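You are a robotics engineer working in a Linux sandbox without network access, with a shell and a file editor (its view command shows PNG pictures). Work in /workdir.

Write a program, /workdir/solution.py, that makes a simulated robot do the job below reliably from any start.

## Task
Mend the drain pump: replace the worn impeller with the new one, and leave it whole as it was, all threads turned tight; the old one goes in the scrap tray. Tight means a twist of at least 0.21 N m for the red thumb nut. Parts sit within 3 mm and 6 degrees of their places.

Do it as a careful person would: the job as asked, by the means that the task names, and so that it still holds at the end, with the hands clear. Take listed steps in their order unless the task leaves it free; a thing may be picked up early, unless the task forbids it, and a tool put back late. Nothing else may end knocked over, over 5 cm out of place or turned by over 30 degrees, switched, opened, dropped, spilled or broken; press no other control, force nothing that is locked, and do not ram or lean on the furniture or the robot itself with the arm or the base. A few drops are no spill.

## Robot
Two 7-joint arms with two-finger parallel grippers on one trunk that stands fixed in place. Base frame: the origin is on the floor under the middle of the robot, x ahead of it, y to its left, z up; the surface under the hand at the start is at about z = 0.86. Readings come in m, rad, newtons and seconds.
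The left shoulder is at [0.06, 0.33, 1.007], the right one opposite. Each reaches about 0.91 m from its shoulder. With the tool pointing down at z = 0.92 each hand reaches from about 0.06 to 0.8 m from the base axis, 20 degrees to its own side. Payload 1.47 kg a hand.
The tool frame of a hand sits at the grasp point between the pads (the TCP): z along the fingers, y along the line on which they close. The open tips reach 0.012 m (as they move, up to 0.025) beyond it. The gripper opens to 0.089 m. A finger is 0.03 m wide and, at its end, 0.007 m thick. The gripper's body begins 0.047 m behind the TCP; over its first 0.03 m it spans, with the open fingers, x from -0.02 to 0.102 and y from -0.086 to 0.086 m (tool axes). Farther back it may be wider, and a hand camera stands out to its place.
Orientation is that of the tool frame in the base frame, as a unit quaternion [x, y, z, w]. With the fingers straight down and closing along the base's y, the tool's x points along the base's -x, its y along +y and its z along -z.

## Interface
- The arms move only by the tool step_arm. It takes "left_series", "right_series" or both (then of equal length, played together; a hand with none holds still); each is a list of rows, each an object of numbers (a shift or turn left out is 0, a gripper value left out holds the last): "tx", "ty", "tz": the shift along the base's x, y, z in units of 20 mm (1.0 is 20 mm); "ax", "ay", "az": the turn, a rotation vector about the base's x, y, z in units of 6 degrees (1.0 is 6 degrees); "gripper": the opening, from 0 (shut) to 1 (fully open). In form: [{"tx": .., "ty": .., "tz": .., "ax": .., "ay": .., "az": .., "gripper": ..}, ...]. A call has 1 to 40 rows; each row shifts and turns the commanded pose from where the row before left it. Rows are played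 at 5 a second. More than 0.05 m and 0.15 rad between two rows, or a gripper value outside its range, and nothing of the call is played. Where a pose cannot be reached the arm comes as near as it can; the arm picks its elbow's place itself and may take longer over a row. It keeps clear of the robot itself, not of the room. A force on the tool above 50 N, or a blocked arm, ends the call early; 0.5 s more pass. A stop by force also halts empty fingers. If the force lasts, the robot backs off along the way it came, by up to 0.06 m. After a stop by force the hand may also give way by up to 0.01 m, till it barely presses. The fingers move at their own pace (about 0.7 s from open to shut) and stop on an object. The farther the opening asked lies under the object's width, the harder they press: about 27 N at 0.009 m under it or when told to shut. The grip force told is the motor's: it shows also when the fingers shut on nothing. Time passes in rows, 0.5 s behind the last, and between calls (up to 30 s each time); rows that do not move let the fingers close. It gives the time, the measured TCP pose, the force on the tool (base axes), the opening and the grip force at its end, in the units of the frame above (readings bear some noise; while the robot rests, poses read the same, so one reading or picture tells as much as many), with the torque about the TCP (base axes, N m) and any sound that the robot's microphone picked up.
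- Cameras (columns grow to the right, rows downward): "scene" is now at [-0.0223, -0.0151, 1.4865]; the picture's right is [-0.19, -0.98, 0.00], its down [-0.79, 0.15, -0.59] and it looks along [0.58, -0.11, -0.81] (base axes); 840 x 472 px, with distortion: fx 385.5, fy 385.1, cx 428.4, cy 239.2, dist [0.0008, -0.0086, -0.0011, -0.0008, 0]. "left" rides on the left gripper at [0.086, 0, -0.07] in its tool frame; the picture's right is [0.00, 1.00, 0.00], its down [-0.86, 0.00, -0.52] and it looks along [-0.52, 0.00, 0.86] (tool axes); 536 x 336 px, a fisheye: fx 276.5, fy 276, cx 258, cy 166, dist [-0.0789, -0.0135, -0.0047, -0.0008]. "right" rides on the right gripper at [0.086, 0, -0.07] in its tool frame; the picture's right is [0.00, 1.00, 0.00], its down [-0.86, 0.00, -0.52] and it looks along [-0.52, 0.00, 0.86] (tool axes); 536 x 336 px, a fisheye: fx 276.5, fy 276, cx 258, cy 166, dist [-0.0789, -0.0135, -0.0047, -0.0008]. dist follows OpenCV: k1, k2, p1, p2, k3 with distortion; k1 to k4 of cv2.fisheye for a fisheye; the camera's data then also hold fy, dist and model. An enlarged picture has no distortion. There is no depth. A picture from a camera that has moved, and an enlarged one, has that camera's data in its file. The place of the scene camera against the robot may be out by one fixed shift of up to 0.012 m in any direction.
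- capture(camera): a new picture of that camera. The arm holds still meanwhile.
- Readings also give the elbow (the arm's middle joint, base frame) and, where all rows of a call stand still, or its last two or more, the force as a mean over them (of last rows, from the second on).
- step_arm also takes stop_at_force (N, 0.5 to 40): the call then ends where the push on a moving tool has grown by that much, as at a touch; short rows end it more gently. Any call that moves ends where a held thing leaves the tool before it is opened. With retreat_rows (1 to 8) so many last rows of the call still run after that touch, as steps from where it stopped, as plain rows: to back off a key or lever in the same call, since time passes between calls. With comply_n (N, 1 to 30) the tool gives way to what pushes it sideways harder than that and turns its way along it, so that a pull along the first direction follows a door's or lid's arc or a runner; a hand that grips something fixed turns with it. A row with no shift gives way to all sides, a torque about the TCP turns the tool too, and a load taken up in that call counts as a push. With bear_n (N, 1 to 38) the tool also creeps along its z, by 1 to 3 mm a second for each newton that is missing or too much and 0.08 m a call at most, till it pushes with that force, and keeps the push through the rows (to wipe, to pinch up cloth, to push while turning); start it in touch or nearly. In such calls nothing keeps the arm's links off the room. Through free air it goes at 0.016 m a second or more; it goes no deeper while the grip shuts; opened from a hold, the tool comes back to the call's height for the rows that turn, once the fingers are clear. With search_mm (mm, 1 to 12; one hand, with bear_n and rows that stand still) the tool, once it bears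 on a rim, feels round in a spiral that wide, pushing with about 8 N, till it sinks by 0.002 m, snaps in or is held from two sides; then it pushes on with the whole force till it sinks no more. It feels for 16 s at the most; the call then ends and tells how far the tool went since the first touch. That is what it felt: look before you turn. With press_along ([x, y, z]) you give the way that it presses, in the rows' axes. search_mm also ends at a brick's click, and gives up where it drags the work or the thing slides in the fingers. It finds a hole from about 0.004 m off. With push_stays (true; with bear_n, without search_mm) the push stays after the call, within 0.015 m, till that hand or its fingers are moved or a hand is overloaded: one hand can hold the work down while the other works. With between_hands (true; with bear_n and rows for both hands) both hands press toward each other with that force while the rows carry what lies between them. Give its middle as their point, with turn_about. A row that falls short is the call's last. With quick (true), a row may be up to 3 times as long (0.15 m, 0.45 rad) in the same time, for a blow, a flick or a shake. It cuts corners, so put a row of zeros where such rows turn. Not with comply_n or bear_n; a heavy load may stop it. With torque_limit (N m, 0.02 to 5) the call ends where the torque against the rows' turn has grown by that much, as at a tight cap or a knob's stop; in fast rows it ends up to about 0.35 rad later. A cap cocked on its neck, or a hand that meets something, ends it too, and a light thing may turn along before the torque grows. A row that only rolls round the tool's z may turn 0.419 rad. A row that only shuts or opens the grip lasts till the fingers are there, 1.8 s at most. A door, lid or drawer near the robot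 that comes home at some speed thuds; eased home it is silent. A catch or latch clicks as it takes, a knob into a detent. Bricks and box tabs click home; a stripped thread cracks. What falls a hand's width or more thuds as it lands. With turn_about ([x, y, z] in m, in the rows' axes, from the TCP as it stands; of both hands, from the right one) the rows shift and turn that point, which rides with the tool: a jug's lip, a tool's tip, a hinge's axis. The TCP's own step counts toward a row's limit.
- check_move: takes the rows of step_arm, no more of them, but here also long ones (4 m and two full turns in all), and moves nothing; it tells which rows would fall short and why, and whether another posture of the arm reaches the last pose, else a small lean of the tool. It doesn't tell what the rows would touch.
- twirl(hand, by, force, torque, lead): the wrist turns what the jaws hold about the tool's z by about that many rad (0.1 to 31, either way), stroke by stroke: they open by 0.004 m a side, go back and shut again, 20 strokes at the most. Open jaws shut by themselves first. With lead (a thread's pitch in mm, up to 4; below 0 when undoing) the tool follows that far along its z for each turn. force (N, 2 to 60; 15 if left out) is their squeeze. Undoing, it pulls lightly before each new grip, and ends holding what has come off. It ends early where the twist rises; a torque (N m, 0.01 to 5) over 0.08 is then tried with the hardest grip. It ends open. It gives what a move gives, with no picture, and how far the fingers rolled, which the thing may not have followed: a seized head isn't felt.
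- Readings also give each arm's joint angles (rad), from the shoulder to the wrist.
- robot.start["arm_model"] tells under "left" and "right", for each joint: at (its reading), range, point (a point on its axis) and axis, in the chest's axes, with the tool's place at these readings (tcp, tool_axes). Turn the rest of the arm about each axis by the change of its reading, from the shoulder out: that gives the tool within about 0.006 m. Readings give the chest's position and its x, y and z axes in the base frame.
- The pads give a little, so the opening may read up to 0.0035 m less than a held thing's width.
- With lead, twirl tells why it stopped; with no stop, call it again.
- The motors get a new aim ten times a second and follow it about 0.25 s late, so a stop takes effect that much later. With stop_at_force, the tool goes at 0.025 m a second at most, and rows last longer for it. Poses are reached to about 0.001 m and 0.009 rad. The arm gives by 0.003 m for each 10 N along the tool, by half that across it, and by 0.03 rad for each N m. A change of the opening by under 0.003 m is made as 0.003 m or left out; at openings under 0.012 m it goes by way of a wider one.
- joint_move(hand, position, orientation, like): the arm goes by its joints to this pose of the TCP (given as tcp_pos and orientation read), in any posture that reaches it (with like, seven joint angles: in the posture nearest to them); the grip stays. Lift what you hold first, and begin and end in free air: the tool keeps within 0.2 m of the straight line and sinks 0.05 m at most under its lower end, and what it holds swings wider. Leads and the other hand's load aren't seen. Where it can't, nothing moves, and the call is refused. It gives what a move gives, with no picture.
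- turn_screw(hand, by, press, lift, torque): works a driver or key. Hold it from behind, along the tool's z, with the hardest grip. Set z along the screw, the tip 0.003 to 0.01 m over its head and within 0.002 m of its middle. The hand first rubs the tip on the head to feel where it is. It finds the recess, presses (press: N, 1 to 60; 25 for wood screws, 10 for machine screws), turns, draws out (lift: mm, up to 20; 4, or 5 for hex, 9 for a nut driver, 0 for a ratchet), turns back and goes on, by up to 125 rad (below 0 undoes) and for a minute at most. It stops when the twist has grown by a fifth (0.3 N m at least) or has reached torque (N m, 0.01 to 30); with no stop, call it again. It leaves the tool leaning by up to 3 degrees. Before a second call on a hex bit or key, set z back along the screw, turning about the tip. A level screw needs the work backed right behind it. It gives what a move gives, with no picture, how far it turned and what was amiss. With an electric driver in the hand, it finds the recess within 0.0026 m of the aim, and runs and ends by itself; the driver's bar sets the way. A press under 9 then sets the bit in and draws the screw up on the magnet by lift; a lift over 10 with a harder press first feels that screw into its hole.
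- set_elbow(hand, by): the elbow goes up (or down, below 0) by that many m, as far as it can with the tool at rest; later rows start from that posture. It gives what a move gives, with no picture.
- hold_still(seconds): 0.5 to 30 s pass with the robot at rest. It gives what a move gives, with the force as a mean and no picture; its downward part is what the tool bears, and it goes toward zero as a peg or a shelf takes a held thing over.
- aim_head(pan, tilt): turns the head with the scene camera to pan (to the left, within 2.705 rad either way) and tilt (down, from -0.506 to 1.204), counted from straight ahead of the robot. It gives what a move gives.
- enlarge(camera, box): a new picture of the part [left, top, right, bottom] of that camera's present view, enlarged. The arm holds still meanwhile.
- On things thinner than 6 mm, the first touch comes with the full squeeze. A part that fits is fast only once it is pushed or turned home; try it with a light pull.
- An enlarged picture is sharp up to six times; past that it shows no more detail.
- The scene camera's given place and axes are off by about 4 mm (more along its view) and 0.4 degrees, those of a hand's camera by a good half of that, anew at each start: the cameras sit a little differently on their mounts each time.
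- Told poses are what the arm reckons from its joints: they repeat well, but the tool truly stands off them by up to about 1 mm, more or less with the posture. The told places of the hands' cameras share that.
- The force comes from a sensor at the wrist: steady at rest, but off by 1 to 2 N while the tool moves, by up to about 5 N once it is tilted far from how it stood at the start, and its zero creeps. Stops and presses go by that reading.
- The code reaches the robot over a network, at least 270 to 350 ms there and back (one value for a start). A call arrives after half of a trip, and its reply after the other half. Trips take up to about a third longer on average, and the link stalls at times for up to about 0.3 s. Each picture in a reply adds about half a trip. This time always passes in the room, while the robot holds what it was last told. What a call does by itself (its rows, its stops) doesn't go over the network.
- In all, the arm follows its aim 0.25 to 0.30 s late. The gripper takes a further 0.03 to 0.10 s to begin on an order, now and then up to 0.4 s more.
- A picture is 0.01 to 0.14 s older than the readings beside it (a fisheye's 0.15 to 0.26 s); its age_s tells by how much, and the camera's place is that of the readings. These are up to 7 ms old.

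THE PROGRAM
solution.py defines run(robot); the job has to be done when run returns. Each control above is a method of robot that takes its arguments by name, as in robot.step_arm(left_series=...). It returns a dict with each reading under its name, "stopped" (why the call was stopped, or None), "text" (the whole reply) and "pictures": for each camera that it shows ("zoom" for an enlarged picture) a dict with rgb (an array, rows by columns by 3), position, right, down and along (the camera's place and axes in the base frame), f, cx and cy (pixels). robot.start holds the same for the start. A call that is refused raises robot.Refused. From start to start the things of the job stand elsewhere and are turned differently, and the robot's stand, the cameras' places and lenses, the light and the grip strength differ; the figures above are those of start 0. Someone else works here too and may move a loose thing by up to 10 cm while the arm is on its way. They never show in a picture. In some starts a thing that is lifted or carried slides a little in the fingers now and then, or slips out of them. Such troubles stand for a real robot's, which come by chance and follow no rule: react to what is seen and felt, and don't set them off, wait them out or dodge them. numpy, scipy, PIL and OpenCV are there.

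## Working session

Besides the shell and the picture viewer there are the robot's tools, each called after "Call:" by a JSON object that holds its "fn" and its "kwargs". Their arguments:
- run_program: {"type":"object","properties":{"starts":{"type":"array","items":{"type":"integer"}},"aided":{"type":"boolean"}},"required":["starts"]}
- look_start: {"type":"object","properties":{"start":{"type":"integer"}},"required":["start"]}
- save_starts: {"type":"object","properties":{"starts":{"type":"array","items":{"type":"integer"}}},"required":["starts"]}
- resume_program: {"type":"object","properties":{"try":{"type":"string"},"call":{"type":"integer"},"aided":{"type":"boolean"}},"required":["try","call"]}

Start 0 reads:
time: 0.0
left_tcp_pos: [0.3195, -0.0176, 1.2278]
left_orientation: [0.0, 1.0, 0.001, 0.0]
left_contact_force: [0.0, -0.1, 0.0]
left_ft_torque: [0.02, -0.01, 0.0]
left_finger_gap: 0.0889
left_grasp_force: 0.0
left_joint angles: [0.843, 0.005, 0.087, 1.267, 0.0, 1.873, -2.213]
left_elbow: [0.092, 0.2871, 1.3]
right_tcp_pos: [0.3228, -0.3923, 1.217]
right_orientation: [0.0, 1.0, 0.0, 0.0]
right_contact_force: [-0.1, 0.1, -0.2]
right_ft_torque: [-0.01, -0.02, 0.0]
right_finger_gap: 0.0889
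right_grasp_force: 0.0
right_joint angles: [-1.162, -0.679, 0.464, 1.784, 0.309, 1.965, 2.473]
right_elbow: [0.0229, -0.185, 1.264]
chest position: [-0.0001, -0.0, 1.007]
chest axes: [[1.0, 0.0, 0.0], [0.0, 1.0, 0.0], [0.0, 0.0, 1.0]]
head pan, tilt: [-0.187, 0.939]
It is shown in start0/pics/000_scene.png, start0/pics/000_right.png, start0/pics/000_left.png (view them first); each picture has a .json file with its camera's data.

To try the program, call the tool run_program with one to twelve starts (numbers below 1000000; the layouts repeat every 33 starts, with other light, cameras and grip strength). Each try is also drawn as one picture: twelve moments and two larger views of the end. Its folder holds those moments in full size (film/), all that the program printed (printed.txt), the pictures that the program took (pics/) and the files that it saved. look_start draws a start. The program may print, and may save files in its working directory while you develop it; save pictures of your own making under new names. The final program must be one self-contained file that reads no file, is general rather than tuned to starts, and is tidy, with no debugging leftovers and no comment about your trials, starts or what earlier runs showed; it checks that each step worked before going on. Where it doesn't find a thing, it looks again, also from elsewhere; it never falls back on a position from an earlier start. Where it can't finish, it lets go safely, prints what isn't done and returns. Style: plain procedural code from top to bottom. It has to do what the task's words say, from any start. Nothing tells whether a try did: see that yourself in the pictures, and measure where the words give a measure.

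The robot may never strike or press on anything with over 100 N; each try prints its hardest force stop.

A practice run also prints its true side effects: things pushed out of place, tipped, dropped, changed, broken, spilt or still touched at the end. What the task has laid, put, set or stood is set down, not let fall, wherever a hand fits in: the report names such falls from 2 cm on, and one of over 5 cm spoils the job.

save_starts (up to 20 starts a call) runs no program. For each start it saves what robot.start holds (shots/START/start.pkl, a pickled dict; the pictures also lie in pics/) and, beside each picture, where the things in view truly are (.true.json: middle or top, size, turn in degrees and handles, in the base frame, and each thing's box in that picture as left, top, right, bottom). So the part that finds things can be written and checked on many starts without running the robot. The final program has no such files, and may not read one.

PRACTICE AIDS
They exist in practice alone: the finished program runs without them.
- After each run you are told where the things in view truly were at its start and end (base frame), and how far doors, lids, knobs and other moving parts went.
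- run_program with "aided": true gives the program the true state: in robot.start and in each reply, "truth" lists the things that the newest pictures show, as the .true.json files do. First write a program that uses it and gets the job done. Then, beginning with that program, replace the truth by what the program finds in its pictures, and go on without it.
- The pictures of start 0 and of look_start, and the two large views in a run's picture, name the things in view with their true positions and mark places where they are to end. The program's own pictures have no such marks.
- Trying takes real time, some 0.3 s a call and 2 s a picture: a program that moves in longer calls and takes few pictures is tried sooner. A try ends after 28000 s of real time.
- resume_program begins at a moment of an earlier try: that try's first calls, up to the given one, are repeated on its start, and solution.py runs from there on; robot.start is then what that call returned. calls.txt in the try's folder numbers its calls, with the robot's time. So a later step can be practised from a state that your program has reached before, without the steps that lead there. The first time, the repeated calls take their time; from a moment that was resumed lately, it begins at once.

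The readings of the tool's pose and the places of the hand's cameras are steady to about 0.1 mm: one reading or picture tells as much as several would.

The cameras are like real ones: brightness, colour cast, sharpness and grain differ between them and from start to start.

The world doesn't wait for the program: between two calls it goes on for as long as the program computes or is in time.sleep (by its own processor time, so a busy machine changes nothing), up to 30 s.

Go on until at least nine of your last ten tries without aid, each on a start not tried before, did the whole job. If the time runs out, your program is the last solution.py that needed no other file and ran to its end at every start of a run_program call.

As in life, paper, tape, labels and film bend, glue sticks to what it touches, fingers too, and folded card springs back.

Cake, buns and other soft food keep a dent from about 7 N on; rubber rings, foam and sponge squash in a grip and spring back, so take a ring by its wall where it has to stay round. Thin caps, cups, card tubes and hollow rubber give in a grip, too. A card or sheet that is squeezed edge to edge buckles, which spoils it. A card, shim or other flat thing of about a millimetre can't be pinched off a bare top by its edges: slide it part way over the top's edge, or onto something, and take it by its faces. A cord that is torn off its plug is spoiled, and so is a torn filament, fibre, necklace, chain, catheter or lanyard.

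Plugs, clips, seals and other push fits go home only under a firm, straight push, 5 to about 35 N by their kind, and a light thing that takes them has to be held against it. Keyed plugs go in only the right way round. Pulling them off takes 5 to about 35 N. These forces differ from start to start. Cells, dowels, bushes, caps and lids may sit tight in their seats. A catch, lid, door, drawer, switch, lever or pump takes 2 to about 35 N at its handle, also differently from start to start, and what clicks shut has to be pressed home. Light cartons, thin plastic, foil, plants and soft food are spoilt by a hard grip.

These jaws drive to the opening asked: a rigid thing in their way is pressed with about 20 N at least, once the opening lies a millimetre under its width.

```bash
cd /workdir && ls -laR . | head -50 && cat start0/pics/*.json; nproc; free -g; python3 -c "import cv2, scipy, numpy; print(cv2.__version__, scipy.__version__, numpy.__version__)"
```

```text
.:
total 16
drwxr-xr-x  4 agent agent 4096 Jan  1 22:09 .
drwxr-xr-x 22 root  root  4096 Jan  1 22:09 ..
drwxr-xr-x  2 agent agent 4096 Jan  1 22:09 pics
drwxr-xr-x  3 agent agent 4096 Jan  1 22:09 start0

./pics:
total 8
drwxr-xr-x 2 agent agent 4096 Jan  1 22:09 .
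drwxr-xr-x 4 agent agent 4096 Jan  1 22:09 ..

./start0:
total 12
drwxr-xr-x 3 agent agent 4096 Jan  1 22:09 .
drwxr-xr-x 4 agent agent 4096 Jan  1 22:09 ..
drwxr-xr-x 2 agent agent 4096 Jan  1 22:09 pics

./start0/pics:
total 1176
drwxr-xr-x 2 agent agent   4096 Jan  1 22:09 .
drwxr-xr-x 3 agent agent   4096 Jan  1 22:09 ..
-rw-r--r-- 1 agent agent    271 Jan  1  1970 000_left.json
-rw-r--r-- 1 agent agent 302454 Jan  1  1970 000_left.png
-rw-r--r-- 1 agent agent    275 Jan  1  1970 000_right.json
-rw-r--r-- 1 agent agent 276863 Jan  1  1970 000_right.png
-rw-r--r-- 1 agent agent    278 Jan  1  1970 000_scene.json
-rw-r--r-- 1 agent agent 600916 Jan  1  1970 000_scene.png
{"position": [0.2336, -0.0171, 1.298], "right": [0.0, 1.0, 0.0022], "down": [0.8567, -0.0012, 0.5159], "along": [0.5159, 0.0019, -0.8567], "f": 276.5, "cx": 258.0, "cy": 166.0, "fy": 276.0, "dist": [-0.0789, -0.0135, -0.0047, -0.0008], "model": "fisheye", "age_s": 0.192}{"position": [0.2381, -0.3921, 1.2888], "right": [-0.0011, 1.0, 0.0005], "down": [0.8565, 0.0005, 0.5162], "along": [0.5162, 0.0009, -0.8565], "f": 276.5, "cx": 258.0, "cy": 166.0, "fy": 276.0, "dist": [-0.0789, -0.0135, -0.0047, -0.0008], "model": "fisheye", "age_s": 0.163}{"position": [-0.0223, -0.0151, 1.4865], "right": [-0.186, -0.9825, 0.0], "down": [-0.793, 0.1501, -0.5905], "along": [0.5802, -0.1098, -0.807], "f": 385.5, "cx": 428.4, "cy": 239.2, "fy": 385.1, "dist": [0.0008, -0.0086, -0.0011, -0.0008, 0], "model": "radial", "age_s": 0.014}2
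               total        used        free      shared  buff/cache   available
Mem:               3           0           3           0           0           3
Swap:              0           0           0
4.12.0 1.16.1 2.3.5
```

View /workdir/start0/pics/000_scene.png

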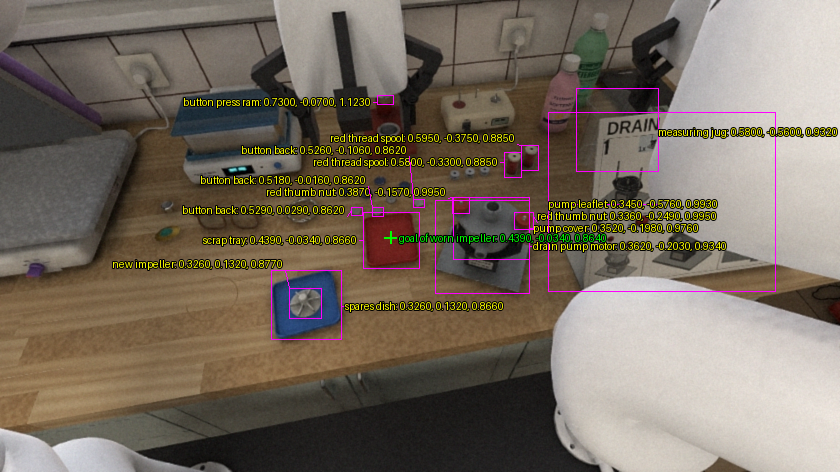

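View /workdir/start0/pics/000_right.png

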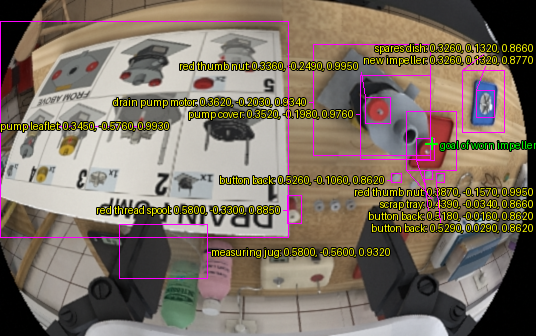

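View /workdir/start0/pics/000_left.png

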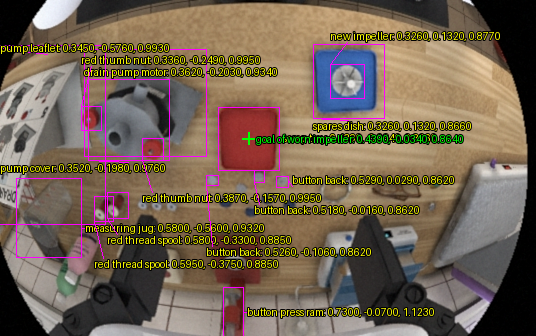

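Call:
{"fn": "save_starts", "kwargs": {"starts": [0,1,2,3,4,5,6,7,8,9,10,11,12,13,14,15,16,17,18,19]}}

```text
shots/0: start.pkl, pics/000_scene.true.json, pics/000_right.true.json, pics/000_left.true.json
shots/1: start.pkl, pics/000_scene.true.json, pics/000_right.true.json, pics/000_left.true.json
shots/2: start.pkl, pics/000_scene.true.json, pics/000_right.true.json, pics/000_left.true.json
shots/3: start.pkl, pics/000_scene.true.json, pics/000_right.true.json, pics/000_left.true.json
shots/4: start.pkl, pics/000_scene.true.json, pics/000_right.true.json, pics/000_left.true.json
shots/5: start.pkl, pics/000_scene.true.json, pics/000_right.true.json, pics/000_left.true.json
shots/6: start.pkl, pics/000_scene.true.json, pics/000_right.true.json, pics/000_left.true.json
shots/7: start.pkl, pics/000_scene.true.json, pics/000_right.true.json, pics/000_left.true.json
shots/8: start.pkl, pics/000_scene.true.json, pics/000_right.true.json, pics/000_left.true.json
shots/9: start.pkl, pics/000_scene.true.json, pics/000_right.true.json, pics/000_left.true.json
shots/10: start.pkl, pics/000_scene.true.json, pics/000_right.true.json, pics/000_left.true.json
shots/11: start.pkl, pics/000_scene.true.json, pics/000_right.true.json, pics/000_left.true.json
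shots/12: start.pkl, pics/000_scene.true.json, pics/000_right.true.json, pics/000_left.true.json
shots/13: start.pkl, pics/000_scene.true.json, pics/000_right.true.json, pics/000_left.true.json
shots/14: start.pkl, pics/000_scene.true.json, pics/000_right.true.json, pics/000_left.true.json
shots/15: start.pkl, pics/000_scene.true.json, pics/000_right.true.json, pics/000_left.true.json
shots/16: start.pkl, pics/000_scene.true.json, pics/000_right.true.json, pics/000_left.true.json
shots/17: start.pkl, pics/000_scene.true.json, pics/000_right.true.json, pics/000_left.true.json
shots/18: start.pkl, pics/000_scene.true.json, pics/000_right.true.json, pics/000_left.true.json
shots/19: start.pkl, pics/000_scene.true.json, pics/000_right.true.json, pics/000_left.true.json
```

```bash
cd /workdir && ls shots/0 shots/0/pics && cat shots/0/pics/000_scene.true.json && python3 -c "
import pickle
d=pickle.load(open('shots/0/start.pkl','rb'))
for k,v in d.items():
    if k=='pictures':
        for c,p in v.items(): print(c,{a:(b if a!='rgb' else b.shape) for a,b in p.items()})
    else: print(k,':',v)
"
```

```text
shots/0:
pics
start.pkl

shots/0/pics:
000_left.json
000_left.png
000_left.true.json
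000_right.json
000_right.png
000_right.true.json
000_scene.json
000_scene.png
000_scene.true.json
{"time_s": 0.0, "things": [{"name": "drain pump motor", "centre": [0.362, -0.203, 0.934], "size": [0.16, 0.11, 0.148], "yaw": -119.0, "tilt": 0, "foot_top_z": [0.86, 1.008], "box": [435, 200, 529, 293]}, {"name": "new impeller", "centre": [0.326, 0.132, 0.877], "size": [0.054, 0.054, 0.026], "yaw": 96.0, "tilt": 0, "foot_top_z": [0.864, 0.89], "box": [289, 288, 321, 318]}, {"name": "pump cover", "centre": [0.352, -0.198, 0.976], "size": [0.128, 0.102, 0.076], "yaw": -119.0, "tilt": 0, "foot_top_z": [0.938, 1.014], "box": [453, 197, 529, 259]}, {"name": "red thumb nut", "centre": [0.387, -0.157, 0.995], "size": [0.028, 0.028, 0.016], "yaw": -119.0, "tilt": 0, "foot_top_z": [0.987, 1.003], "box": [452, 197, 469, 213]}, {"name": "red thumb nut", "centre": [0.336, -0.249, 0.995], "size": [0.028, 0.028, 0.016], "yaw": -119.0, "tilt": 0, "foot_top_z": [0.987, 1.003], "box": [514, 212, 533, 229]}, {"name": "drain scrap", "top": [0.439, -0.034, 0.864], "size": [0.114, 0.094], "yaw": 179.0}, {"name": "pump leaflet", "centre": [0.345, -0.576, 0.993], "size": [0.42, 0.193, 0.265], "yaw": -92.0, "tilt": 0, "foot_top_z": [0.86, 1.125], "box": [548, 112, 775, 291]}, {"name": "scrap tray", "centre": [0.439, -0.034, 0.866], "size": [0.12, 0.1, 0.012], "yaw": 179.0, "tilt": 0, "foot_top_z": [0.86, 0.872], "box": [363, 212, 419, 268]}, {"name": "spares dish", "centre": [0.326, 0.132, 0.866], "size": [0.11, 0.11, 0.012], "yaw": 96.0, "tilt": 0, "foot_top_z": [0.86, 0.872], "box": [271, 270, 341, 339]}, {"name": "button back", "centre": [0.518, -0.016, 0.862], "size": [0.023, 0.023, 0.004], "yaw": 90.0, "tilt": 0, "foot_top_z": [0.86, 0.864], "box": [372, 207, 383, 216]}, {"name": "measuring jug",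 "centre": [0.58, -0.56, 0.932], "size": [0.173, 0.12, 0.145], "yaw": -120.0, "tilt": 0, "foot_top_z": [0.86, 1.005], "handles": [[0.54, -0.63, 0.94]], "box": [576, 88, 658, 171]}, {"name": "button back", "centre": [0.529, 0.029, 0.862], "size": [0.023, 0.023, 0.004], "yaw": 90.0, "tilt": 0, "foot_top_z": [0.86, 0.864], "box": [351, 207, 362, 215]}, {"name": "red thread spool", "centre": [0.58, -0.33, 0.885], "size": [0.028, 0.024, 0.05], "yaw": 90.0, "tilt": 0, "foot_top_z": [0.86, 0.91], "box": [504, 152, 521, 177]}, {"name": "button press ram", "centre": [0.73, -0.07, 1.123], "handles": [[0.73, -0.07, 1.198]], "moves": "slides", "axis": [0.0, 0.0, -1.0], "now": -0.0, "shut_open": [0.0, 0.092], "box": [377, 95, 393, 104]}, {"name": "button back", "centre": [0.526, -0.106, 0.862], "size": [0.023, 0.023, 0.004], "yaw": 90.0, "tilt": 0, "foot_top_z": [0.86, 0.864], "box": [413, 199, 424, 207]}, {"name": "red thread spool", "centre": [0.595, -0.375, 0.885], "size": [0.028, 0.024, 0.05], "yaw": 90.0, "tilt": 0, "foot_top_z": [0.86, 0.91], "box": [521, 145, 538, 170]}]}stopped : None
text : time: 0.0
left_tcp_pos: [0.3195, -0.0176, 1.2278]
left_orientation: [0.0, 1.0, 0.001, 0.0]
left_contact_force: [0.0, -0.1, 0.0]
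left_ft_torque: [0.02, -0.01, 0.0]
left_finger_gap: 0.0889
left_grasp_force: 0.0
left_joint angles: [0.843, 0.005, 0.087, 1.267, 0.0, 1.873, -2.213]
left_elbow: [0.092, 0.2871, 1.3]
right_tcp_pos: [0.3228, -0.3923, 1.217]
right_orientation: [0.0, 1.0, 0.0, 0.0]
right_contact_force: [-0.1, 0.1, -0.2]
right_ft_torque: [-0.01, -0.02, 0.0]
right_finger_gap: 0.0889
right_grasp_force: 0.0
right_joint angles: [-1.162, -0.679, 0.464, 1.784, 0.309, 1.965, 2.473]
right_elbow: [0.0229, -0.185, 1.264]
chest position: [-0.0001, -0.0, 1.007]
chest axes: [[1.0, 0.0, 0.0], [0.0, 1.0, 0.0], [0.0, 0.0, 1.0]]
head pan, tilt: [-0.187, 0.939]
time : 0.0
left_tcp_pos : [0.3195, -0.0176, 1.2278]
left_orientation : [0.0, 1.0, 0.001, 0.0]
left_contact_force : [0.0, -0.1, 0.0]
left_ft_torque : [0.02, -0.01, 0.0]
left_finger_gap : 0.0889
left_grasp_force : 0.0
left_joint angles : [0.843, 0.005, 0.087, 1.267, 0.0, 1.873, -2.213]
left_elbow : [0.092, 0.2871, 1.3]
right_tcp_pos : [0.3228, -0.3923, 1.217]
right_orientation : [0.0, 1.0, 0.0, 0.0]
right_contact_force : [-0.1, 0.1, -0.2]
right_ft_torque : [-0.01, -0.02, 0.0]
right_finger_gap : 0.0889
right_grasp_force : 0.0
right_joint angles : [-1.162, -0.679, 0.464, 1.784, 0.309, 1.965, 2.473]
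right_elbow : [0.0229, -0.185, 1.264]
chest position : [-0.0001, -0.0, 1.007]
chest axes : [[1.0, 0.0, 0.0], [0.0, 1.0, 0.0], [0.0, 0.0, 1.0]]
head pan, tilt : [-0.187, 0.939]
scene {'position': array([-0.0223, -0.0151,  1.4865]), 'right': array([-0.186 , -0.9825,  0.    ]), 'down': array([-0.793 ,  0.1501, -0.5905]), 'along': array([ 0.5802, -0.1098, -0.807 ]), 'f': 385.5, 'cx': 428.4, 'cy': 239.2, 'fy': 385.1, 'dist': array([ 0.0008, -0.0086, -0.0011, -0.0008,  0.    ]), 'model': 'radial', 'age_s': 0.014, 'rgb': (472, 840, 3)}
right {'position': array([ 0.2381, -0.3921,  1.2888]), 'right': array([-1.1e-03,  1.0e+00,  5.0e-04]), 'down': array([8.565e-01, 5.000e-04, 5.162e-01]), 'along': array([ 0.5162,  0.0009, -0.8565]), 'f': 276.5, 'cx': 258.0, 'cy': 166.0, 'fy': 276.0, 'dist': array([-0.0789, -0.0135, -0.0047, -0.0008]), 'model': 'fisheye', 'age_s': 0.163, 'rgb': (336, 536, 3)}
left {'position': array([ 0.2336, -0.0171,  1.298 ]), 'right': array([0.    , 1.    , 0.0022]), 'down': array([ 0.8567, -0.0012,  0.5159]), 'along': array([ 0.5159,  0.0019, -0.8567]), 'f': 276.5, 'cx': 258.0, 'cy': 166.0, 'fy': 276.0, 'dist': array([-0.0789, -0.0135, -0.0047, -0.0008]), 'model': 'fisheye', 'age_s': 0.192, 'rgb': (336, 536, 3)}
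arm_model : {'left': {'at': [0.84212, 0.00489, 0.08779, 1.26624, -0.0007, 1.87204, -2.21255], 'range': [[-3.05433, 3.05433], [-2.02458, 2.05949], [-3.05433, 3.05433], [-0.05236, 3.15905], [-3.05433, 3.05433], [-1.65806, 3.10669], [-3.05433, 3.05433]], 'point': [[0.06, 0.33, 0.0], [0.06, 0.33, 0.0], [0.061, 0.3289, 0.293], [0.0923, 0.2868, 0.2927], [0.2744, 0.0429, 0.4679], [0.2744, 0.0429, 0.4679], [0.3198, -0.0178, 0.3707]], 'axis': [[0.0, 0.0, -1.0], [0.7461, 0.6659, 0.0], [-0.0033, 0.0037, -1.0], [0.8016, 0.5979, -0.0004], [-0.5714, 0.7658, -0.2952], [0.8014, 0.5981, 0.0002], [0.0009, -0.0015, 1.0]], 'slides': [False, False, False, False, False, False, False], 'tcp': [0.3196, -0.0176, 0.221], 'tool_axes': [[-1.0, 0.0006, 0.0009], [0.0006, 1.0, 0.0015], [-0.0009, 0.0015, -1.0]]}, 'right': {'at': [-1.16152, -0.67963, 0.46356, 1.78442, 0.30927, 1.96576, 2.47243], 'range': [[-3.05433, 3.05433], [-2.02458, 2.05949], [-3.05433, 3.05433], [-0.05236, 3.15905], [-3.05433, 3.05433], [-1.65806, 3.10669], [-3.05433, 3.05433]], 'point': [[0.06, -0.33, 0.0], [0.06, -0.33, 0.0], [-0.0133, -0.1611, 0.2279], [0.0228, -0.1852, 0.2574], [0.2633, -0.3451, 0.4572], [0.2633, -0.3451, 0.4572], [0.3229, -0.3922, 0.3602]], 'axis': [[0.0, 0.0, 1.0], [0.9174, 0.3979, 0.0], [-0.2501, 0.5766, 0.7779], [0.6822, 0.675, -0.281], [0.7245, -0.5722, 0.3844], [0.6198, 0.7848, 0.0], [-0.0004, 0.0002, -1.0]], 'slides': [False, False, False, False, False, False, False], 'tcp': [0.3228, -0.3922, 0.2104], 'tool_axes': [[-1.0, -0.0007, 0.0004], [-0.0007, 1.0, 0.0002], [-0.0004, 0.0002, -1.0]]}}
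```

Call:
{"fn": "save_starts", "kwargs": {"starts": [20,21,22,23,24,25,26,27,28,29,30,31,32]}}

```text
shots/20: start.pkl, pics/000_scene.true.json, pics/000_right.true.json, pics/000_left.true.json
shots/21: start.pkl, pics/000_scene.true.json, pics/000_right.true.json, pics/000_left.true.json
shots/22: start.pkl, pics/000_scene.true.json, pics/000_right.true.json, pics/000_left.true.json
shots/23: start.pkl, pics/000_scene.true.json, pics/000_right.true.json, pics/000_left.true.json
shots/24: start.pkl, pics/000_scene.true.json, pics/000_right.true.json, pics/000_left.true.json
shots/25: start.pkl, pics/000_scene.true.json, pics/000_right.true.json, pics/000_left.true.json
shots/26: start.pkl, pics/000_scene.true.json, pics/000_right.true.json, pics/000_left.true.json
shots/27: start.pkl, pics/000_scene.true.json, pics/000_right.true.json, pics/000_left.true.json
shots/28: start.pkl, pics/000_scene.true.json, pics/000_right.true.json, pics/000_left.true.json
shots/29: start.pkl, pics/000_scene.true.json, pics/000_right.true.json, pics/000_left.true.json
shots/30: start.pkl, pics/000_scene.true.json, pics/000_right.true.json, pics/000_left.true.json
shots/31: start.pkl, pics/000_scene.true.json, pics/000_right.true.json, pics/000_left.true.json
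shots/32: start.pkl, pics/000_scene.true.json, pics/000_right.true.json, pics/000_left.true.json
```

```bash
cd /workdir && mkdir -p tmp && cat > tmp/summ.py <<'E'
import json,pickle,glob,numpy as np
for s in range(33):
    try: d=pickle.load(open(f'shots/{s}/start.pkl','rb'))
    except: continue
    seen={}
    for c in ['scene','left','right']:
        for t in json.load(open(f'shots/{s}/pics/000_{c}.true.json'))['things']:
            k=(t['name'],tuple(t.get('centre',t.get('top'))))
            seen.setdefault(k,[t,''])[1]+=c[0]
    print('==',s,d['left_tcp_pos'],d['right_tcp_pos'],d['head pan, tilt'],d['left_orientation'],d['right_orientation'])
    for k,(t,c) in seen.items():
        if any(w in k[0] for w in ['pump','impeller','nut','scrap tray','spares']):
            print('   ',k,t.get('size'),t.get('yaw'),c)
    print('    other:',sorted(set(k[0] for k in seen if not any(w in k[0] for w in ['pump','impeller','nut','scrap','spares']))))
E
python3 tmp/summ.py | head -170
```

```text
== 0 [0.3195, -0.0176, 1.2278] [0.3228, -0.3923, 1.217] [-0.187, 0.939] [0.0, 1.0, 0.001, 0.0] [0.0, 1.0, 0.0, 0.0]
    ('drain pump motor', (0.362, -0.203, 0.934)) [0.16, 0.11, 0.148] -119.0 slr
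    ('new impeller', (0.326, 0.132, 0.877)) [0.054, 0.054, 0.026] 96.0 slr
    ('pump cover', (0.352, -0.198, 0.976)) [0.128, 0.102, 0.076] -119.0 slr
    ('red thumb nut', (0.387, -0.157, 0.995)) [0.028, 0.028, 0.016] -119.0 slr
    ('red thumb nut', (0.336, -0.249, 0.995)) [0.028, 0.028, 0.016] -119.0 slr
    ('pump leaflet', (0.345, -0.576, 0.993)) [0.42, 0.193, 0.265] -92.0 slr
    ('scrap tray', (0.439, -0.034, 0.866)) [0.12, 0.1, 0.012] 179.0 slr
    ('spares dish', (0.326, 0.132, 0.866)) [0.11, 0.11, 0.012] 96.0 slr
    other: ['button back', 'button press ram', 'measuring jug', 'red thread spool']
== 1 [0.3555, 0.1647, 1.2565] [0.3636, -0.1454, 1.2302] [0.255, 0.974] [0.001, 1.0, 0.0, 0.0] [0.0, 1.0, 0.0, 0.0]
    ('drain pump motor', (0.385, -0.021, 0.934)) [0.16, 0.11, 0.148] -98.0 slr
    ('new impeller', (0.402, 0.239, 0.877)) [0.054, 0.054, 0.026] 100.0 slr
    ('pump cover', (0.374, -0.02, 0.976)) [0.128, 0.102, 0.076] -98.0 slr
    ('red thumb nut', (0.392, 0.031, 0.995)) [0.028, 0.028, 0.016] -98.0 slr
    ('red thumb nut', (0.378, -0.074, 0.995)) [0.028, 0.028, 0.016] -98.0 slr
    ('pump leaflet', (0.439, -0.392, 0.993)) [0.42, 0.193, 0.265] -89.0 slr
    ('spares dish', (0.402, 0.239, 0.866)) [0.11, 0.11, 0.012] 100.0 slr
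    ('scrap tray', (0.535, 0.21, 0.866)) [0.12, 0.1, 0.012] 90.0 slr
    other: []
== 2 [0.3651, 0.1432, 1.1648] [0.3343, -0.205, 1.1991] [0.094, 0.812] [0.0, 1.0, -0.001, 0.001] [0.0, 1.0, 0.0, 0.0]
    ('drain pump motor', (0.546, -0.078, 0.934)) [0.16, 0.11, 0.148] -64.0 slr
    ('new impeller', (0.448, 0.188, 0.877)) [0.054, 0.054, 0.026] 112.0 slr
    ('pump cover', (0.536, -0.083, 0.976)) [0.128, 0.102, 0.076] -64.0 slr
    ('red thumb nut', (0.522, -0.031, 0.995)) [0.028, 0.028, 0.016] -64.0 slr
    ('red thumb nut', (0.57, -0.126, 0.995)) [0.028, 0.028, 0.016] -64.0 slr
    ('spares dish', (0.448, 0.188, 0.866)) [0.11, 0.11, 0.012] 112.0 slr
    ('scrap tray', (0.585, 0.16, 0.866)) [0.12, 0.1, 0.012] 90.0 slr
    ('pump leaflet', (0.515, -0.49, 0.993)) [0.42, 0.193, 0.265] -89.0 slr
    other: ['button back']
== 3 [0.3754, 0.1102, 1.2392] [0.3177, -0.2289, 1.2108] [-0.271, 1.063] [0.001, 1.0, 0.0, -0.001] [0.001, 1.0, 0.0, 0.001]
    ('drain pump motor', (0.392, -0.143, 0.934)) [0.16, 0.11, 0.148] -98.0 slr
    ('new impeller', (0.35, 0.062, 0.877)) [0.054, 0.054, 0.026] 84.0 slr
    ('pump cover', (0.382, -0.142, 0.976)) [0.128, 0.102, 0.076] -98.0 slr
    ('red thumb nut', (0.4, -0.091, 0.995)) [0.028, 0.028, 0.016] -98.0 slr
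    ('red thumb nut', (0.385, -0.196, 0.995)) [0.028, 0.028, 0.016] -98.0 slr
    ('spares dish', (0.35, 0.062, 0.866)) [0.11, 0.11, 0.012] 84.0 slr
    ('pump leaflet', (0.386, -0.511, 0.993)) [0.42, 0.193, 0.265] -90.0 slr
    ('scrap tray', (0.485, 0.16, 0.866)) [0.12, 0.1, 0.012] 90.0 slr
    other: ['button back', 'button press ram', 'silver bangle']
== 4 [0.3868, 0.0598, 1.1837] [0.3139, -0.2339, 1.2372] [-0.141, 0.944] [0.0, 1.0, 0.0, 0.0] [-0.001, 1.0, 0.001, 0.0]
    ('drain pump motor', (0.386, -0.179, 0.934)) [0.16, 0.11, 0.148] -77.0 slr
    ('new impeller', (0.308, 0.022, 0.877)) [0.054, 0.054, 0.026] 84.0 slr
    ('pump cover', (0.375, -0.181, 0.976)) [0.128, 0.102, 0.076] -77.0 slr
    ('red thumb nut', (0.374, -0.127, 0.995)) [0.028, 0.028, 0.016] -77.0 slr
    ('red thumb nut', (0.397, -0.231, 0.995)) [0.028, 0.028, 0.016] -77.0 slr
    ('scrap tray', (0.435, 0.06, 0.866)) [0.12, 0.1, 0.012] 90.0 slr
    ('spares dish', (0.308, 0.022, 0.866)) [0.11, 0.11, 0.012] 84.0 slr
    other: ['button back', 'button press ram', 'cloth button shell', 'folded glasses', 'silver bangle']
== 5 [0.3551, 0.1661, 1.1737] [0.3408, -0.1928, 1.1941] [0.101, 0.885] [-0.003, 1.0, -0.001, 0.0] [-0.001, 1.0, 0.0, 0.0]
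    ('drain pump motor', (0.465, -0.065, 0.934)) [0.16, 0.11, 0.148] -121.0 slr
    ('new impeller', (0.397, 0.138, 0.877)) [0.054, 0.054, 0.026] 100.0 slr
    ('pump cover', (0.456, -0.059, 0.976)) [0.128, 0.102, 0.076] -121.0 slr
    ('red thumb nut', (0.493, -0.02, 0.995)) [0.028, 0.028, 0.016] -121.0 slr
    ('red thumb nut', (0.438, -0.11, 0.995)) [0.028, 0.028, 0.016] -121.0 slr
    ('spares dish', (0.397, 0.138, 0.866)) [0.11, 0.11, 0.012] 100.0 slr
    ('scrap tray', (0.535, 0.11, 0.866)) [0.12, 0.1, 0.012] 90.0 slr
    ('pump leaflet', (0.421, -0.516, 0.993)) [0.42, 0.193, 0.265] -92.0 slr
    other: ['button back', 'folded glasses', 'silver bangle']
== 6 [0.3692, 0.1288, 1.1867] [0.3669, -0.1375, 1.1597] [0.185, 0.939] [0.001, 1.0, 0.001, -0.002] [0.0, 1.0, 0.0, 0.0]
    ('drain pump motor', (0.425, -0.068, 0.934)) [0.16, 0.11, 0.148] -83.0 slr
    ('new impeller', (0.308, 0.202, 0.877)) [0.054, 0.054, 0.026] 84.0 slr
    ('pump cover', (0.414, -0.07, 0.976)) [0.128, 0.102, 0.076] -83.0 slr
    ('red thumb nut', (0.418, -0.016, 0.995)) [0.028, 0.028, 0.016] -83.0 slr
    ('red thumb nut', (0.432, -0.121, 0.995)) [0.028, 0.028, 0.016] -83.0 slr
    ('scrap tray', (0.435, 0.16, 0.866)) [0.12, 0.1, 0.012] 90.0 slr
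    ('spares dish', (0.308, 0.202, 0.866)) [0.11, 0.11, 0.012] 84.0 slr
    other: ['button back', 'empty bobbin', 'red thread spool', 'silver bangle']
== 7 [0.3591, 0.1564, 1.1642] [0.3348, -0.2019, 1.2282] [0.056, 0.878] [-0.001, 1.0, 0.0, -0.001] [-0.002, 1.0, 0.0, 0.0]
    ('drain pump motor', (0.47, -0.068, 0.934)) [0.16, 0.11, 0.148] -81.0 slr
    ('new impeller', (0.379, 0.128, 0.877)) [0.054, 0.054, 0.026] 83.0 slr
    ('pump cover', (0.459, -0.069, 0.976)) [0.128, 0.102, 0.076] -81.0 slr
    ('red thumb nut', (0.461, -0.015, 0.995)) [0.028, 0.028, 0.016] -81.0 slr
    ('red thumb nut', (0.478, -0.12, 0.995)) [0.028, 0.028, 0.016] -81.0 slr
    ('spares dish', (0.379, 0.128, 0.866)) [0.11, 0.11, 0.012] 83.0 slr
    ('scrap tray', (0.535, 0.11, 0.866)) [0.12, 0.1, 0.012] 90.0 slr
    ('pump leaflet', (0.432, -0.505, 0.993)) [0.42, 0.193, 0.265] -87.0 slr
    other: ['button back', 'folded glasses', 'silver bangle']
== 8 [0.3807, 0.0907, 1.2183] [0.3347, -0.2037, 1.2265] [-0.087, 0.881] [0.0, 1.0, -0.001, 0.0] [0.0, 1.0, 0.0, 0.0]
    ('drain pump motor', (0.445, -0.111, 0.934)) [0.16, 0.11, 0.148] -126.0 slr
    ('new impeller', (0.391, 0.132, 0.877)) [0.054, 0.054, 0.026] 84.0 slr
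    ('pump cover', (0.436, -0.104, 0.976)) [0.128, 0.102, 0.076] -126.0 slr
    ('red thumb nut', (0.476, -0.068, 0.995)) [0.028, 0.028, 0.016] -126.0 slr
    ('red thumb nut', (0.414, -0.154, 0.995)) [0.028, 0.028, 0.016] -126.0 slr
    ('spares dish', (0.391, 0.132, 0.866)) [0.11, 0.11, 0.012] 84.0 slr
    ('scrap tray', (0.535, 0.11, 0.866)) [0.12, 0.1, 0.012] 90.0 slr
    ('pump leaflet', (0.457, -0.523, 0.993)) [0.42, 0.193, 0.265] -88.0 slr
    other: ['button back', 'silver bangle']
== 9 [0.3525, 0.1704, 1.21] [0.3775, -0.1047, 1.2087] [0.002, 0.97] [0.0, 1.0, 0.0, 0.0] [0.001, 1.0, 0.0, -0.001]
    ('drain pump motor', (0.353, -0.018, 0.934)) [0.16, 0.11, 0.148] -91.0 slr
    ('new impeller', (0.348, 0.191, 0.877)) [0.054, 0.054, 0.026] 104.0 slr
    ('pump cover', (0.342, -0.018, 0.976)) [0.128, 0.102, 0.076] -91.0 slr
    ('red thumb nut', (0.354, 0.035, 0.995)) [0.028, 0.028, 0.016] -91.0 slr
    ('red thumb nut', (0.352, -0.071, 0.995)) [0.028, 0.028, 0.016] -91.0 slr
    ('spares dish', (0.348, 0.191, 0.866)) [0.11, 0.11, 0.012] 104.0 slr
    ('scrap tray', (0.485, 0.16, 0.866)) [0.12, 0.1, 0.012] 90.0 slr
    other: ['button back', 'button press ram', 'cloth button shell', 'empty bobbin', 'silver bangle']
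== 10 [0.3729, 0.1195, 1.2085] [0.324, -0.2195, 1.174] [-0.119, 0.918] [-0.001, 1.0, 0.0, 0.0] [0.0, 1.0, 0.0, 0.0]
    ('drain pump motor', (0.409, -0.096, 0.934)) [0.16, 0.11, 0.148] -137.0 slr
    ('new impeller', (0.354, 0.118, 0.877)) [0.054, 0.054, 0.026] 89.0 slr
    ('pump cover', (0.401, -0.088, 0.976)) [0.128, 0.102, 0.076] -137.0 slr
    ('red thumb nut', (0.447, -0.06, 0.995)) [0.028, 0.028, 0.016] -137.0 slr
    ('red thumb nut', (0.37, -0.132, 0.995)) [0.028, 0.028, 0.016] -137.0 slr
    ('spares dish', (0.354, 0.118, 0.866)) [0.11, 0.11, 0.012] 89.0 slr
    ('pump leaflet', (0.416, -0.487, 0.993)) [0.42, 0.193, 0.265] -90.0 slr
    ('scrap tray', (0.485, 0.16, 0.866)) [0.12, 0.1, 0.012] 90.0 slr
    other: ['button back', 'cloth button shell', 'red thread spool', 'silver bangle']
== 11 [0.3424, 0.1895, 1.1617] [0.364, -0.1421, 1.1596] [0.052, 0.944] [0.0, 1.0, 0.0, 0.0] [-0.002, 1.0, 0.0, 0.0]
    ('drain pump motor', (0.424, -0.023, 0.934)) [0.16, 0.11, 0.148] -84.0 slr
    ('new impeller', (0.309, 0.17, 0.877)) [0.054, 0.054, 0.026] 87.0 slr
    ('pump cover', (0.414, -0.024, 0.976)) [0.128, 0.102, 0.076] -84.0 slr
    ('red thumb nut', (0.419, 0.03, 0.995)) [0.028, 0.028, 0.016] -84.0 slr
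    ('red thumb nut', (0.43, -0.076, 0.995)) [0.028, 0.028, 0.016] -84.0 slr
    ('spares dish', (0.309, 0.17, 0.866)) [0.11, 0.11, 0.012] 87.0 slr
    ('scrap tray', (0.435, 0.21, 0.866)) [0.12, 0.1, 0.012] 90.0 slr
    other: ['button back', 'empty bobbin', 'red thread spool', 'silver bangle']
== 12 [0.3792, 0.0981, 1.2209] [0.3288, -0.213, 1.2038] [-0.187, 0.859] [-0.001, 1.0, 0.0, 0.0] [0.0, 1.0, 0.0, 0.0]
    ('drain pump motor', (0.523, -0.169, 0.934)) [0.16, 0.11, 0.148] -80.0 slr
    ('new impeller', (0.394, 0.041, 0.877)) [0.054, 0.054, 0.026] 88.0 slr
    ('pump cover', (0.512, -0.171, 0.976)) [0.128, 0.102, 0.076] -80.0 slr
    ('red thumb nut', (0.514, -0.117, 0.995)) [0.028, 0.028, 0.016] -80.0 slr
    ('red thumb nut', (0.532, -0.221, 0.995)) [0.028, 0.028, 0.016] -80.0 slr
    ('spares dish', (0.394, 0.041, 0.866)) [0.11, 0.11, 0.012] 88.0 slr
    ('scrap tray', (0.535, 0.06, 0.866)) [0.12, 0.1, 0.012] 90.0 slr
    other: ['folded glasses', 'silver bangle']
== 13 [0.3375, 0.1983, 1.2286] [0.3053, -0.0975, 1.2527] [0.04, 0.894] [0.0, 1.0, 0.0, 0.0] [0.0, 1.0, 0.001, 0.0]
    ('drain pump motor', (0.459, -0.028, 0.934)) [0.16, 0.11, 0.148] -77.0 slr
    ('new impeller', (0.355, 0.154, 0.877)) [0.054, 0.054, 0.026] 95.0 slr
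    ('pump cover', (0.448, -0.03, 0.976)) [0.128, 0.102, 0.076] -77.0 slr
    ('red thumb nut', (0.447, 0.024, 0.995)) [0.028, 0.028, 0.016] -77.0 slr
    ('red thumb nut', (0.471, -0.08, 0.995)) [0.028, 0.028, 0.016] -77.0 slr
    ('spares dish', (0.355, 0.154, 0.866)) [0.11, 0.11, 0.012] 95.0 slr
    ('scrap tray', (0.485, 0.21, 0.866)) [0.12, 0.1, 0.012] 90.0 slr
    ('pump leaflet', (0.408, -0.39, 0.993)) [0.42, 0.193, 0.265] -95.0 slr
    other: ['button back']
== 14 [0.3147, 0.0578, 1.2656] [0.3095, -0.2389, 1.1801] [-0.234, 0.988] [0.0, 1.0, -0.001, 0.0] [-0.002, 1.0, 0.002, -0.001]
    ('drain pump motor', (0.374, -0.167, 0.934)) [0.16, 0.11, 0.148] -78.0 slr
    ('new impeller', (0.283, 0.096, 0.877)) [0.054, 0.054, 0.026] 100.0 slr
    ('pump cover', (0.363, -0.169, 0.976)) [0.128, 0.102, 0.076] -78.0 slr
    ('red thumb nut', (0.363, -0.115, 0.995)) [0.028, 0.028, 0.016] -78.0 slr
    ('red thumb nut', (0.385, -0.219, 0.995)) [0.028, 0.028, 0.016] -78.0 slr
    ('pump leaflet', (0.356, -0.504, 0.993)) [0.42, 0.193, 0.265] -95.0 slr
    ('spares dish', (0.283, 0.096, 0.866)) [0.11, 0.11, 0.012] 100.0 slr
    ('scrap tray', (0.435, 0.16, 0.866)) [0.12, 0.1, 0.012] 90.0 slr
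    other: ['button back', 'button press ram', 'empty bobbin', 'red thread spool']
== 15 [0.3725, 0.1213, 1.2422] [0.3606, -0.1532, 1.1918] [0.009, 0.808] [-0.001, 1.0, 0.0, 0.0] [0.0, 1.0, 0.001, 0.002]
    ('drain pump motor', (0.545, -0.082, 0.934)) [0.16, 0.11, 0.148] -131.0 slr
    ('new impeller', (0.453, 0.144, 0.877)) [0.054, 0.054, 0.026] 101.0 slr
    ('pump cover', (0.537, -0.074, 0.976)) [0.128, 0.102, 0.076] -131.0 slr
    ('red thumb nut', (0.58, -0.041, 0.995)) [0.028, 0.028, 0.016] -131.0 slr
    ('red thumb nut', (0.51, -0.122, 0.995)) [0.028, 0.028, 0.016] -131.0 slr
    ('spares dish', (0.453, 0.144, 0.866)) [0.11, 0.11, 0.012] 101.0 slr
    ('scrap tray', (0.585, 0.16, 0.866)) [0.12, 0.1, 0.012] 90.0 slr
    ('pump leaflet', (0.5, -0.498, 0.993)) [0.42, 0.193, 0.265] -83.0 slr
    other: []
== 16 [0.3788, 0.0959, 1.215] [0.3363, -0.2006, 1.1928] [0.068, 0.963] [0.001, 1.0, -0.001, -0.001] [0.0, 1.0, 0.0, 0.0]
    ('drain pump motor', (0.406, -0.114, 0.934)) [0.16, 0.11, 0.148] -39.0 slr
    ('new impeller', (0.34, 0.137, 0.877)) [0.054, 0.054, 0.026] 95.0 slr
    ('pump cover', (0.399, -0.122, 0.976)) [0.128, 0.102, 0.076] -39.0 slr
    ('red thumb nut', (0.365, -0.08, 0.995)) [0.028, 0.028, 0.016] -39.0 slr
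    ('red thumb nut', (0.447, -0.147, 0.995)) [0.028, 0.028, 0.016] -39.0 slr
    ('spares dish', (0.34, 0.137, 0.866)) [0.11, 0.11, 0.012] 95.0 slr
    ('scrap tray', (0.485, 0.11, 0.866)) [0.12, 0.1, 0.012] 90.0 slr
    ('pump leaflet', (0.404, -0.467, 0.993)) [0.42, 0.193, 0.265] -94.0 slr
    other: ['button back', 'cloth button shell', 'folded glasses', 'silver bangle']
== 17 [0.3308, 0.2102, 1.2671] [0.3719, -0.123, 1.225] [0.129, 0.867] [0.0, 1.0, -0.002, 0.0] [0.0, 1.0, -0.001, 0.0]
    ('drain pump motor', (0.478, 0.03, 0.934)) [0.16, 0.11, 0.148] -77.0 slr
    ('new impeller', (0.381, 0.233, 0.877)) [0.054, 0.054, 0.026] 85.0 slr
    ('pump cover', (0.467, 0.028, 0.976)) [0.128, 0.102, 0.076] -77.0 slr
    ('red thumb nut', (0.466, 0.082, 0.995)) [0.028, 0.028, 0.016] -77.0 slrTraceback (most recent call last):
  File "/workdir/tmp/summ.py", line 13, in <module>
    print('   ',k,t.get('size'),t.get('yaw'),c)
    ~~~~~^^^^^^^^^^^^^^^^^^^^^^^^^^^^^^^^^^^^^^
BrokenPipeError: [Errno 32] Broken pipe
```

```bash
cd /workdir && cat > tmp/summ2.py <<'E'
import json,pickle,glob,numpy as np
for s in range(33):
    seen={}
    for c in ['scene','left','right']:
        for t in json.load(open(f'shots/{s}/pics/000_{c}.true.json'))['things']:
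            seen[t['name']]=t
    print(s,' | '.join(f"{n[:6]} {seen[n]['centre'][0]:.3f} {seen[n]['centre'][1]:.3f} z{seen[n]['foot_top_z'][0]:.3f} {seen[n]['yaw']:.0f}" if n in seen else '-' for n in ['drain pump motor','new impeller','scrap tray','pump leaflet']))
E
python3 tmp/summ2.py
python3 -c "
import cv2,numpy as np
ims=[cv2.imread(f'shots/{s}/pics/000_scene.png') for s in [0,1,2,3,4,5]]
cv2.imwrite('tmp/a.png',np.vstack([np.hstack(ims[i:i+2]) for i in (0,2,4)]))
"
```

```text
0 drain  0.362 -0.203 z0.860 -119 | new im 0.326 0.132 z0.864 96 | scrap  0.439 -0.034 z0.860 179 | pump l 0.345 -0.576 z0.860 -92
1 drain  0.385 -0.021 z0.860 -98 | new im 0.402 0.239 z0.864 100 | scrap  0.535 0.210 z0.860 90 | pump l 0.439 -0.392 z0.860 -89
2 drain  0.546 -0.078 z0.860 -64 | new im 0.448 0.188 z0.864 112 | scrap  0.585 0.160 z0.860 90 | pump l 0.515 -0.490 z0.860 -89
3 drain  0.392 -0.143 z0.860 -98 | new im 0.350 0.062 z0.864 84 | scrap  0.485 0.160 z0.860 90 | pump l 0.386 -0.511 z0.860 -90
4 drain  0.386 -0.179 z0.860 -77 | new im 0.308 0.022 z0.864 84 | scrap  0.435 0.060 z0.860 90 | -
5 drain  0.465 -0.065 z0.860 -121 | new im 0.397 0.138 z0.864 100 | scrap  0.535 0.110 z0.860 90 | pump l 0.421 -0.516 z0.860 -92
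6 drain  0.425 -0.068 z0.860 -83 | new im 0.308 0.202 z0.864 84 | scrap  0.435 0.160 z0.860 90 | -
7 drain  0.470 -0.068 z0.860 -81 | new im 0.379 0.128 z0.864 83 | scrap  0.535 0.110 z0.860 90 | pump l 0.432 -0.505 z0.860 -87
8 drain  0.445 -0.111 z0.860 -126 | new im 0.391 0.132 z0.864 84 | scrap  0.535 0.110 z0.860 90 | pump l 0.457 -0.523 z0.860 -88
9 drain  0.353 -0.018 z0.860 -91 | new im 0.348 0.191 z0.864 104 | scrap  0.485 0.160 z0.860 90 | -
10 drain  0.409 -0.096 z0.860 -137 | new im 0.354 0.118 z0.864 89 | scrap  0.485 0.160 z0.860 90 | pump l 0.416 -0.487 z0.860 -90
11 drain  0.424 -0.023 z0.860 -84 | new im 0.309 0.170 z0.864 87 | scrap  0.435 0.210 z0.860 90 | -
12 drain  0.523 -0.169 z0.860 -80 | new im 0.394 0.041 z0.864 88 | scrap  0.535 0.060 z0.860 90 | -
13 drain  0.459 -0.028 z0.860 -77 | new im 0.355 0.154 z0.864 95 | scrap  0.485 0.210 z0.860 90 | pump l 0.408 -0.390 z0.860 -95
14 drain  0.374 -0.167 z0.860 -78 | new im 0.283 0.096 z0.864 100 | scrap  0.435 0.160 z0.860 90 | pump l 0.356 -0.504 z0.860 -95
15 drain  0.545 -0.082 z0.860 -131 | new im 0.453 0.144 z0.864 101 | scrap  0.585 0.160 z0.860 90 | pump l 0.500 -0.498 z0.860 -83
16 drain  0.406 -0.114 z0.860 -39 | new im 0.340 0.137 z0.864 95 | scrap  0.485 0.110 z0.860 90 | pump l 0.404 -0.467 z0.860 -94
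17 drain  0.478 0.030 z0.860 -77 | new im 0.381 0.233 z0.864 85 | - | -
18 drain  0.472 -0.019 z0.860 -86 | new im 0.408 0.148 z0.864 93 | scrap  0.535 0.160 z0.860 90 | pump l 0.450 -0.432 z0.860 -93
19 drain  0.548 -0.065 z0.860 -84 | new im 0.557 0.281 z0.864 99 | scrap  0.586 0.120 z0.860 82 | pump l 0.501 -0.406 z0.860 -89
20 drain  0.367 -0.077 z0.860 -132 | new im 0.347 0.117 z0.864 107 | scrap  0.485 0.110 z0.860 90 | -
21 drain  0.455 -0.147 z0.860 -87 | new im 0.463 0.096 z0.864 92 | scrap  0.585 0.060 z0.860 90 | pump l 0.501 -0.552 z0.860 -86
22 drain  0.411 -0.184 z0.860 -112 | new im 0.358 0.143 z0.864 91 | scrap  0.431 -0.019 z0.860 -1 | pump l 0.335 -0.608 z0.860 -88
23 drain  0.347 -0.166 z0.860 -88 | new im 0.354 0.110 z0.864 105 | scrap  0.489 -0.056 z0.860 -79 | pump l 0.391 -0.571 z0.860 -95
24 drain  0.459 -0.056 z0.860 -124 | new im 0.399 0.251 z0.864 87 | scrap  0.535 0.210 z0.860 90 | pump l 0.439 -0.400 z0.860 -83
25 drain  0.321 -0.067 z0.860 -75 | new im 0.295 0.155 z0.864 104 | scrap  0.435 0.160 z0.860 90 | -
26 drain  0.350 -0.191 z0.860 -140 | new im 0.296 0.034 z0.864 65 | scrap  0.435 0.010 z0.860 90 | pump l 0.342 -0.585 z0.860 -82
27 drain  0.424 -0.147 z0.860 -107 | new im 0.300 0.067 z0.864 92 | scrap  0.435 0.110 z0.860 90 | -
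28 drain  0.469 -0.139 z0.860 -97 | new im 0.349 0.042 z0.864 103 | scrap  0.485 0.060 z0.860 90 | -
29 drain  0.395 -0.058 z0.860 -93 | new im 0.358 0.181 z0.864 84 | scrap  0.485 0.160 z0.860 90 | pump l 0.404 -0.510 z0.860 -95
30 drain  0.412 -0.240 z0.860 -45 | new im 0.344 0.100 z0.864 100 | scrap  0.485 0.060 z0.860 90 | -
31 drain  0.438 -0.040 z0.860 -55 | new im 0.380 0.135 z0.864 99 | scrap  0.535 0.160 z0.860 90 | -
32 drain  0.443 -0.144 z0.860 -80 | new im 0.402 0.220 z0.864 83 | scrap  0.480 0.066 z0.860 78 | pump l 0.370 -0.528 z0.860 -91
```

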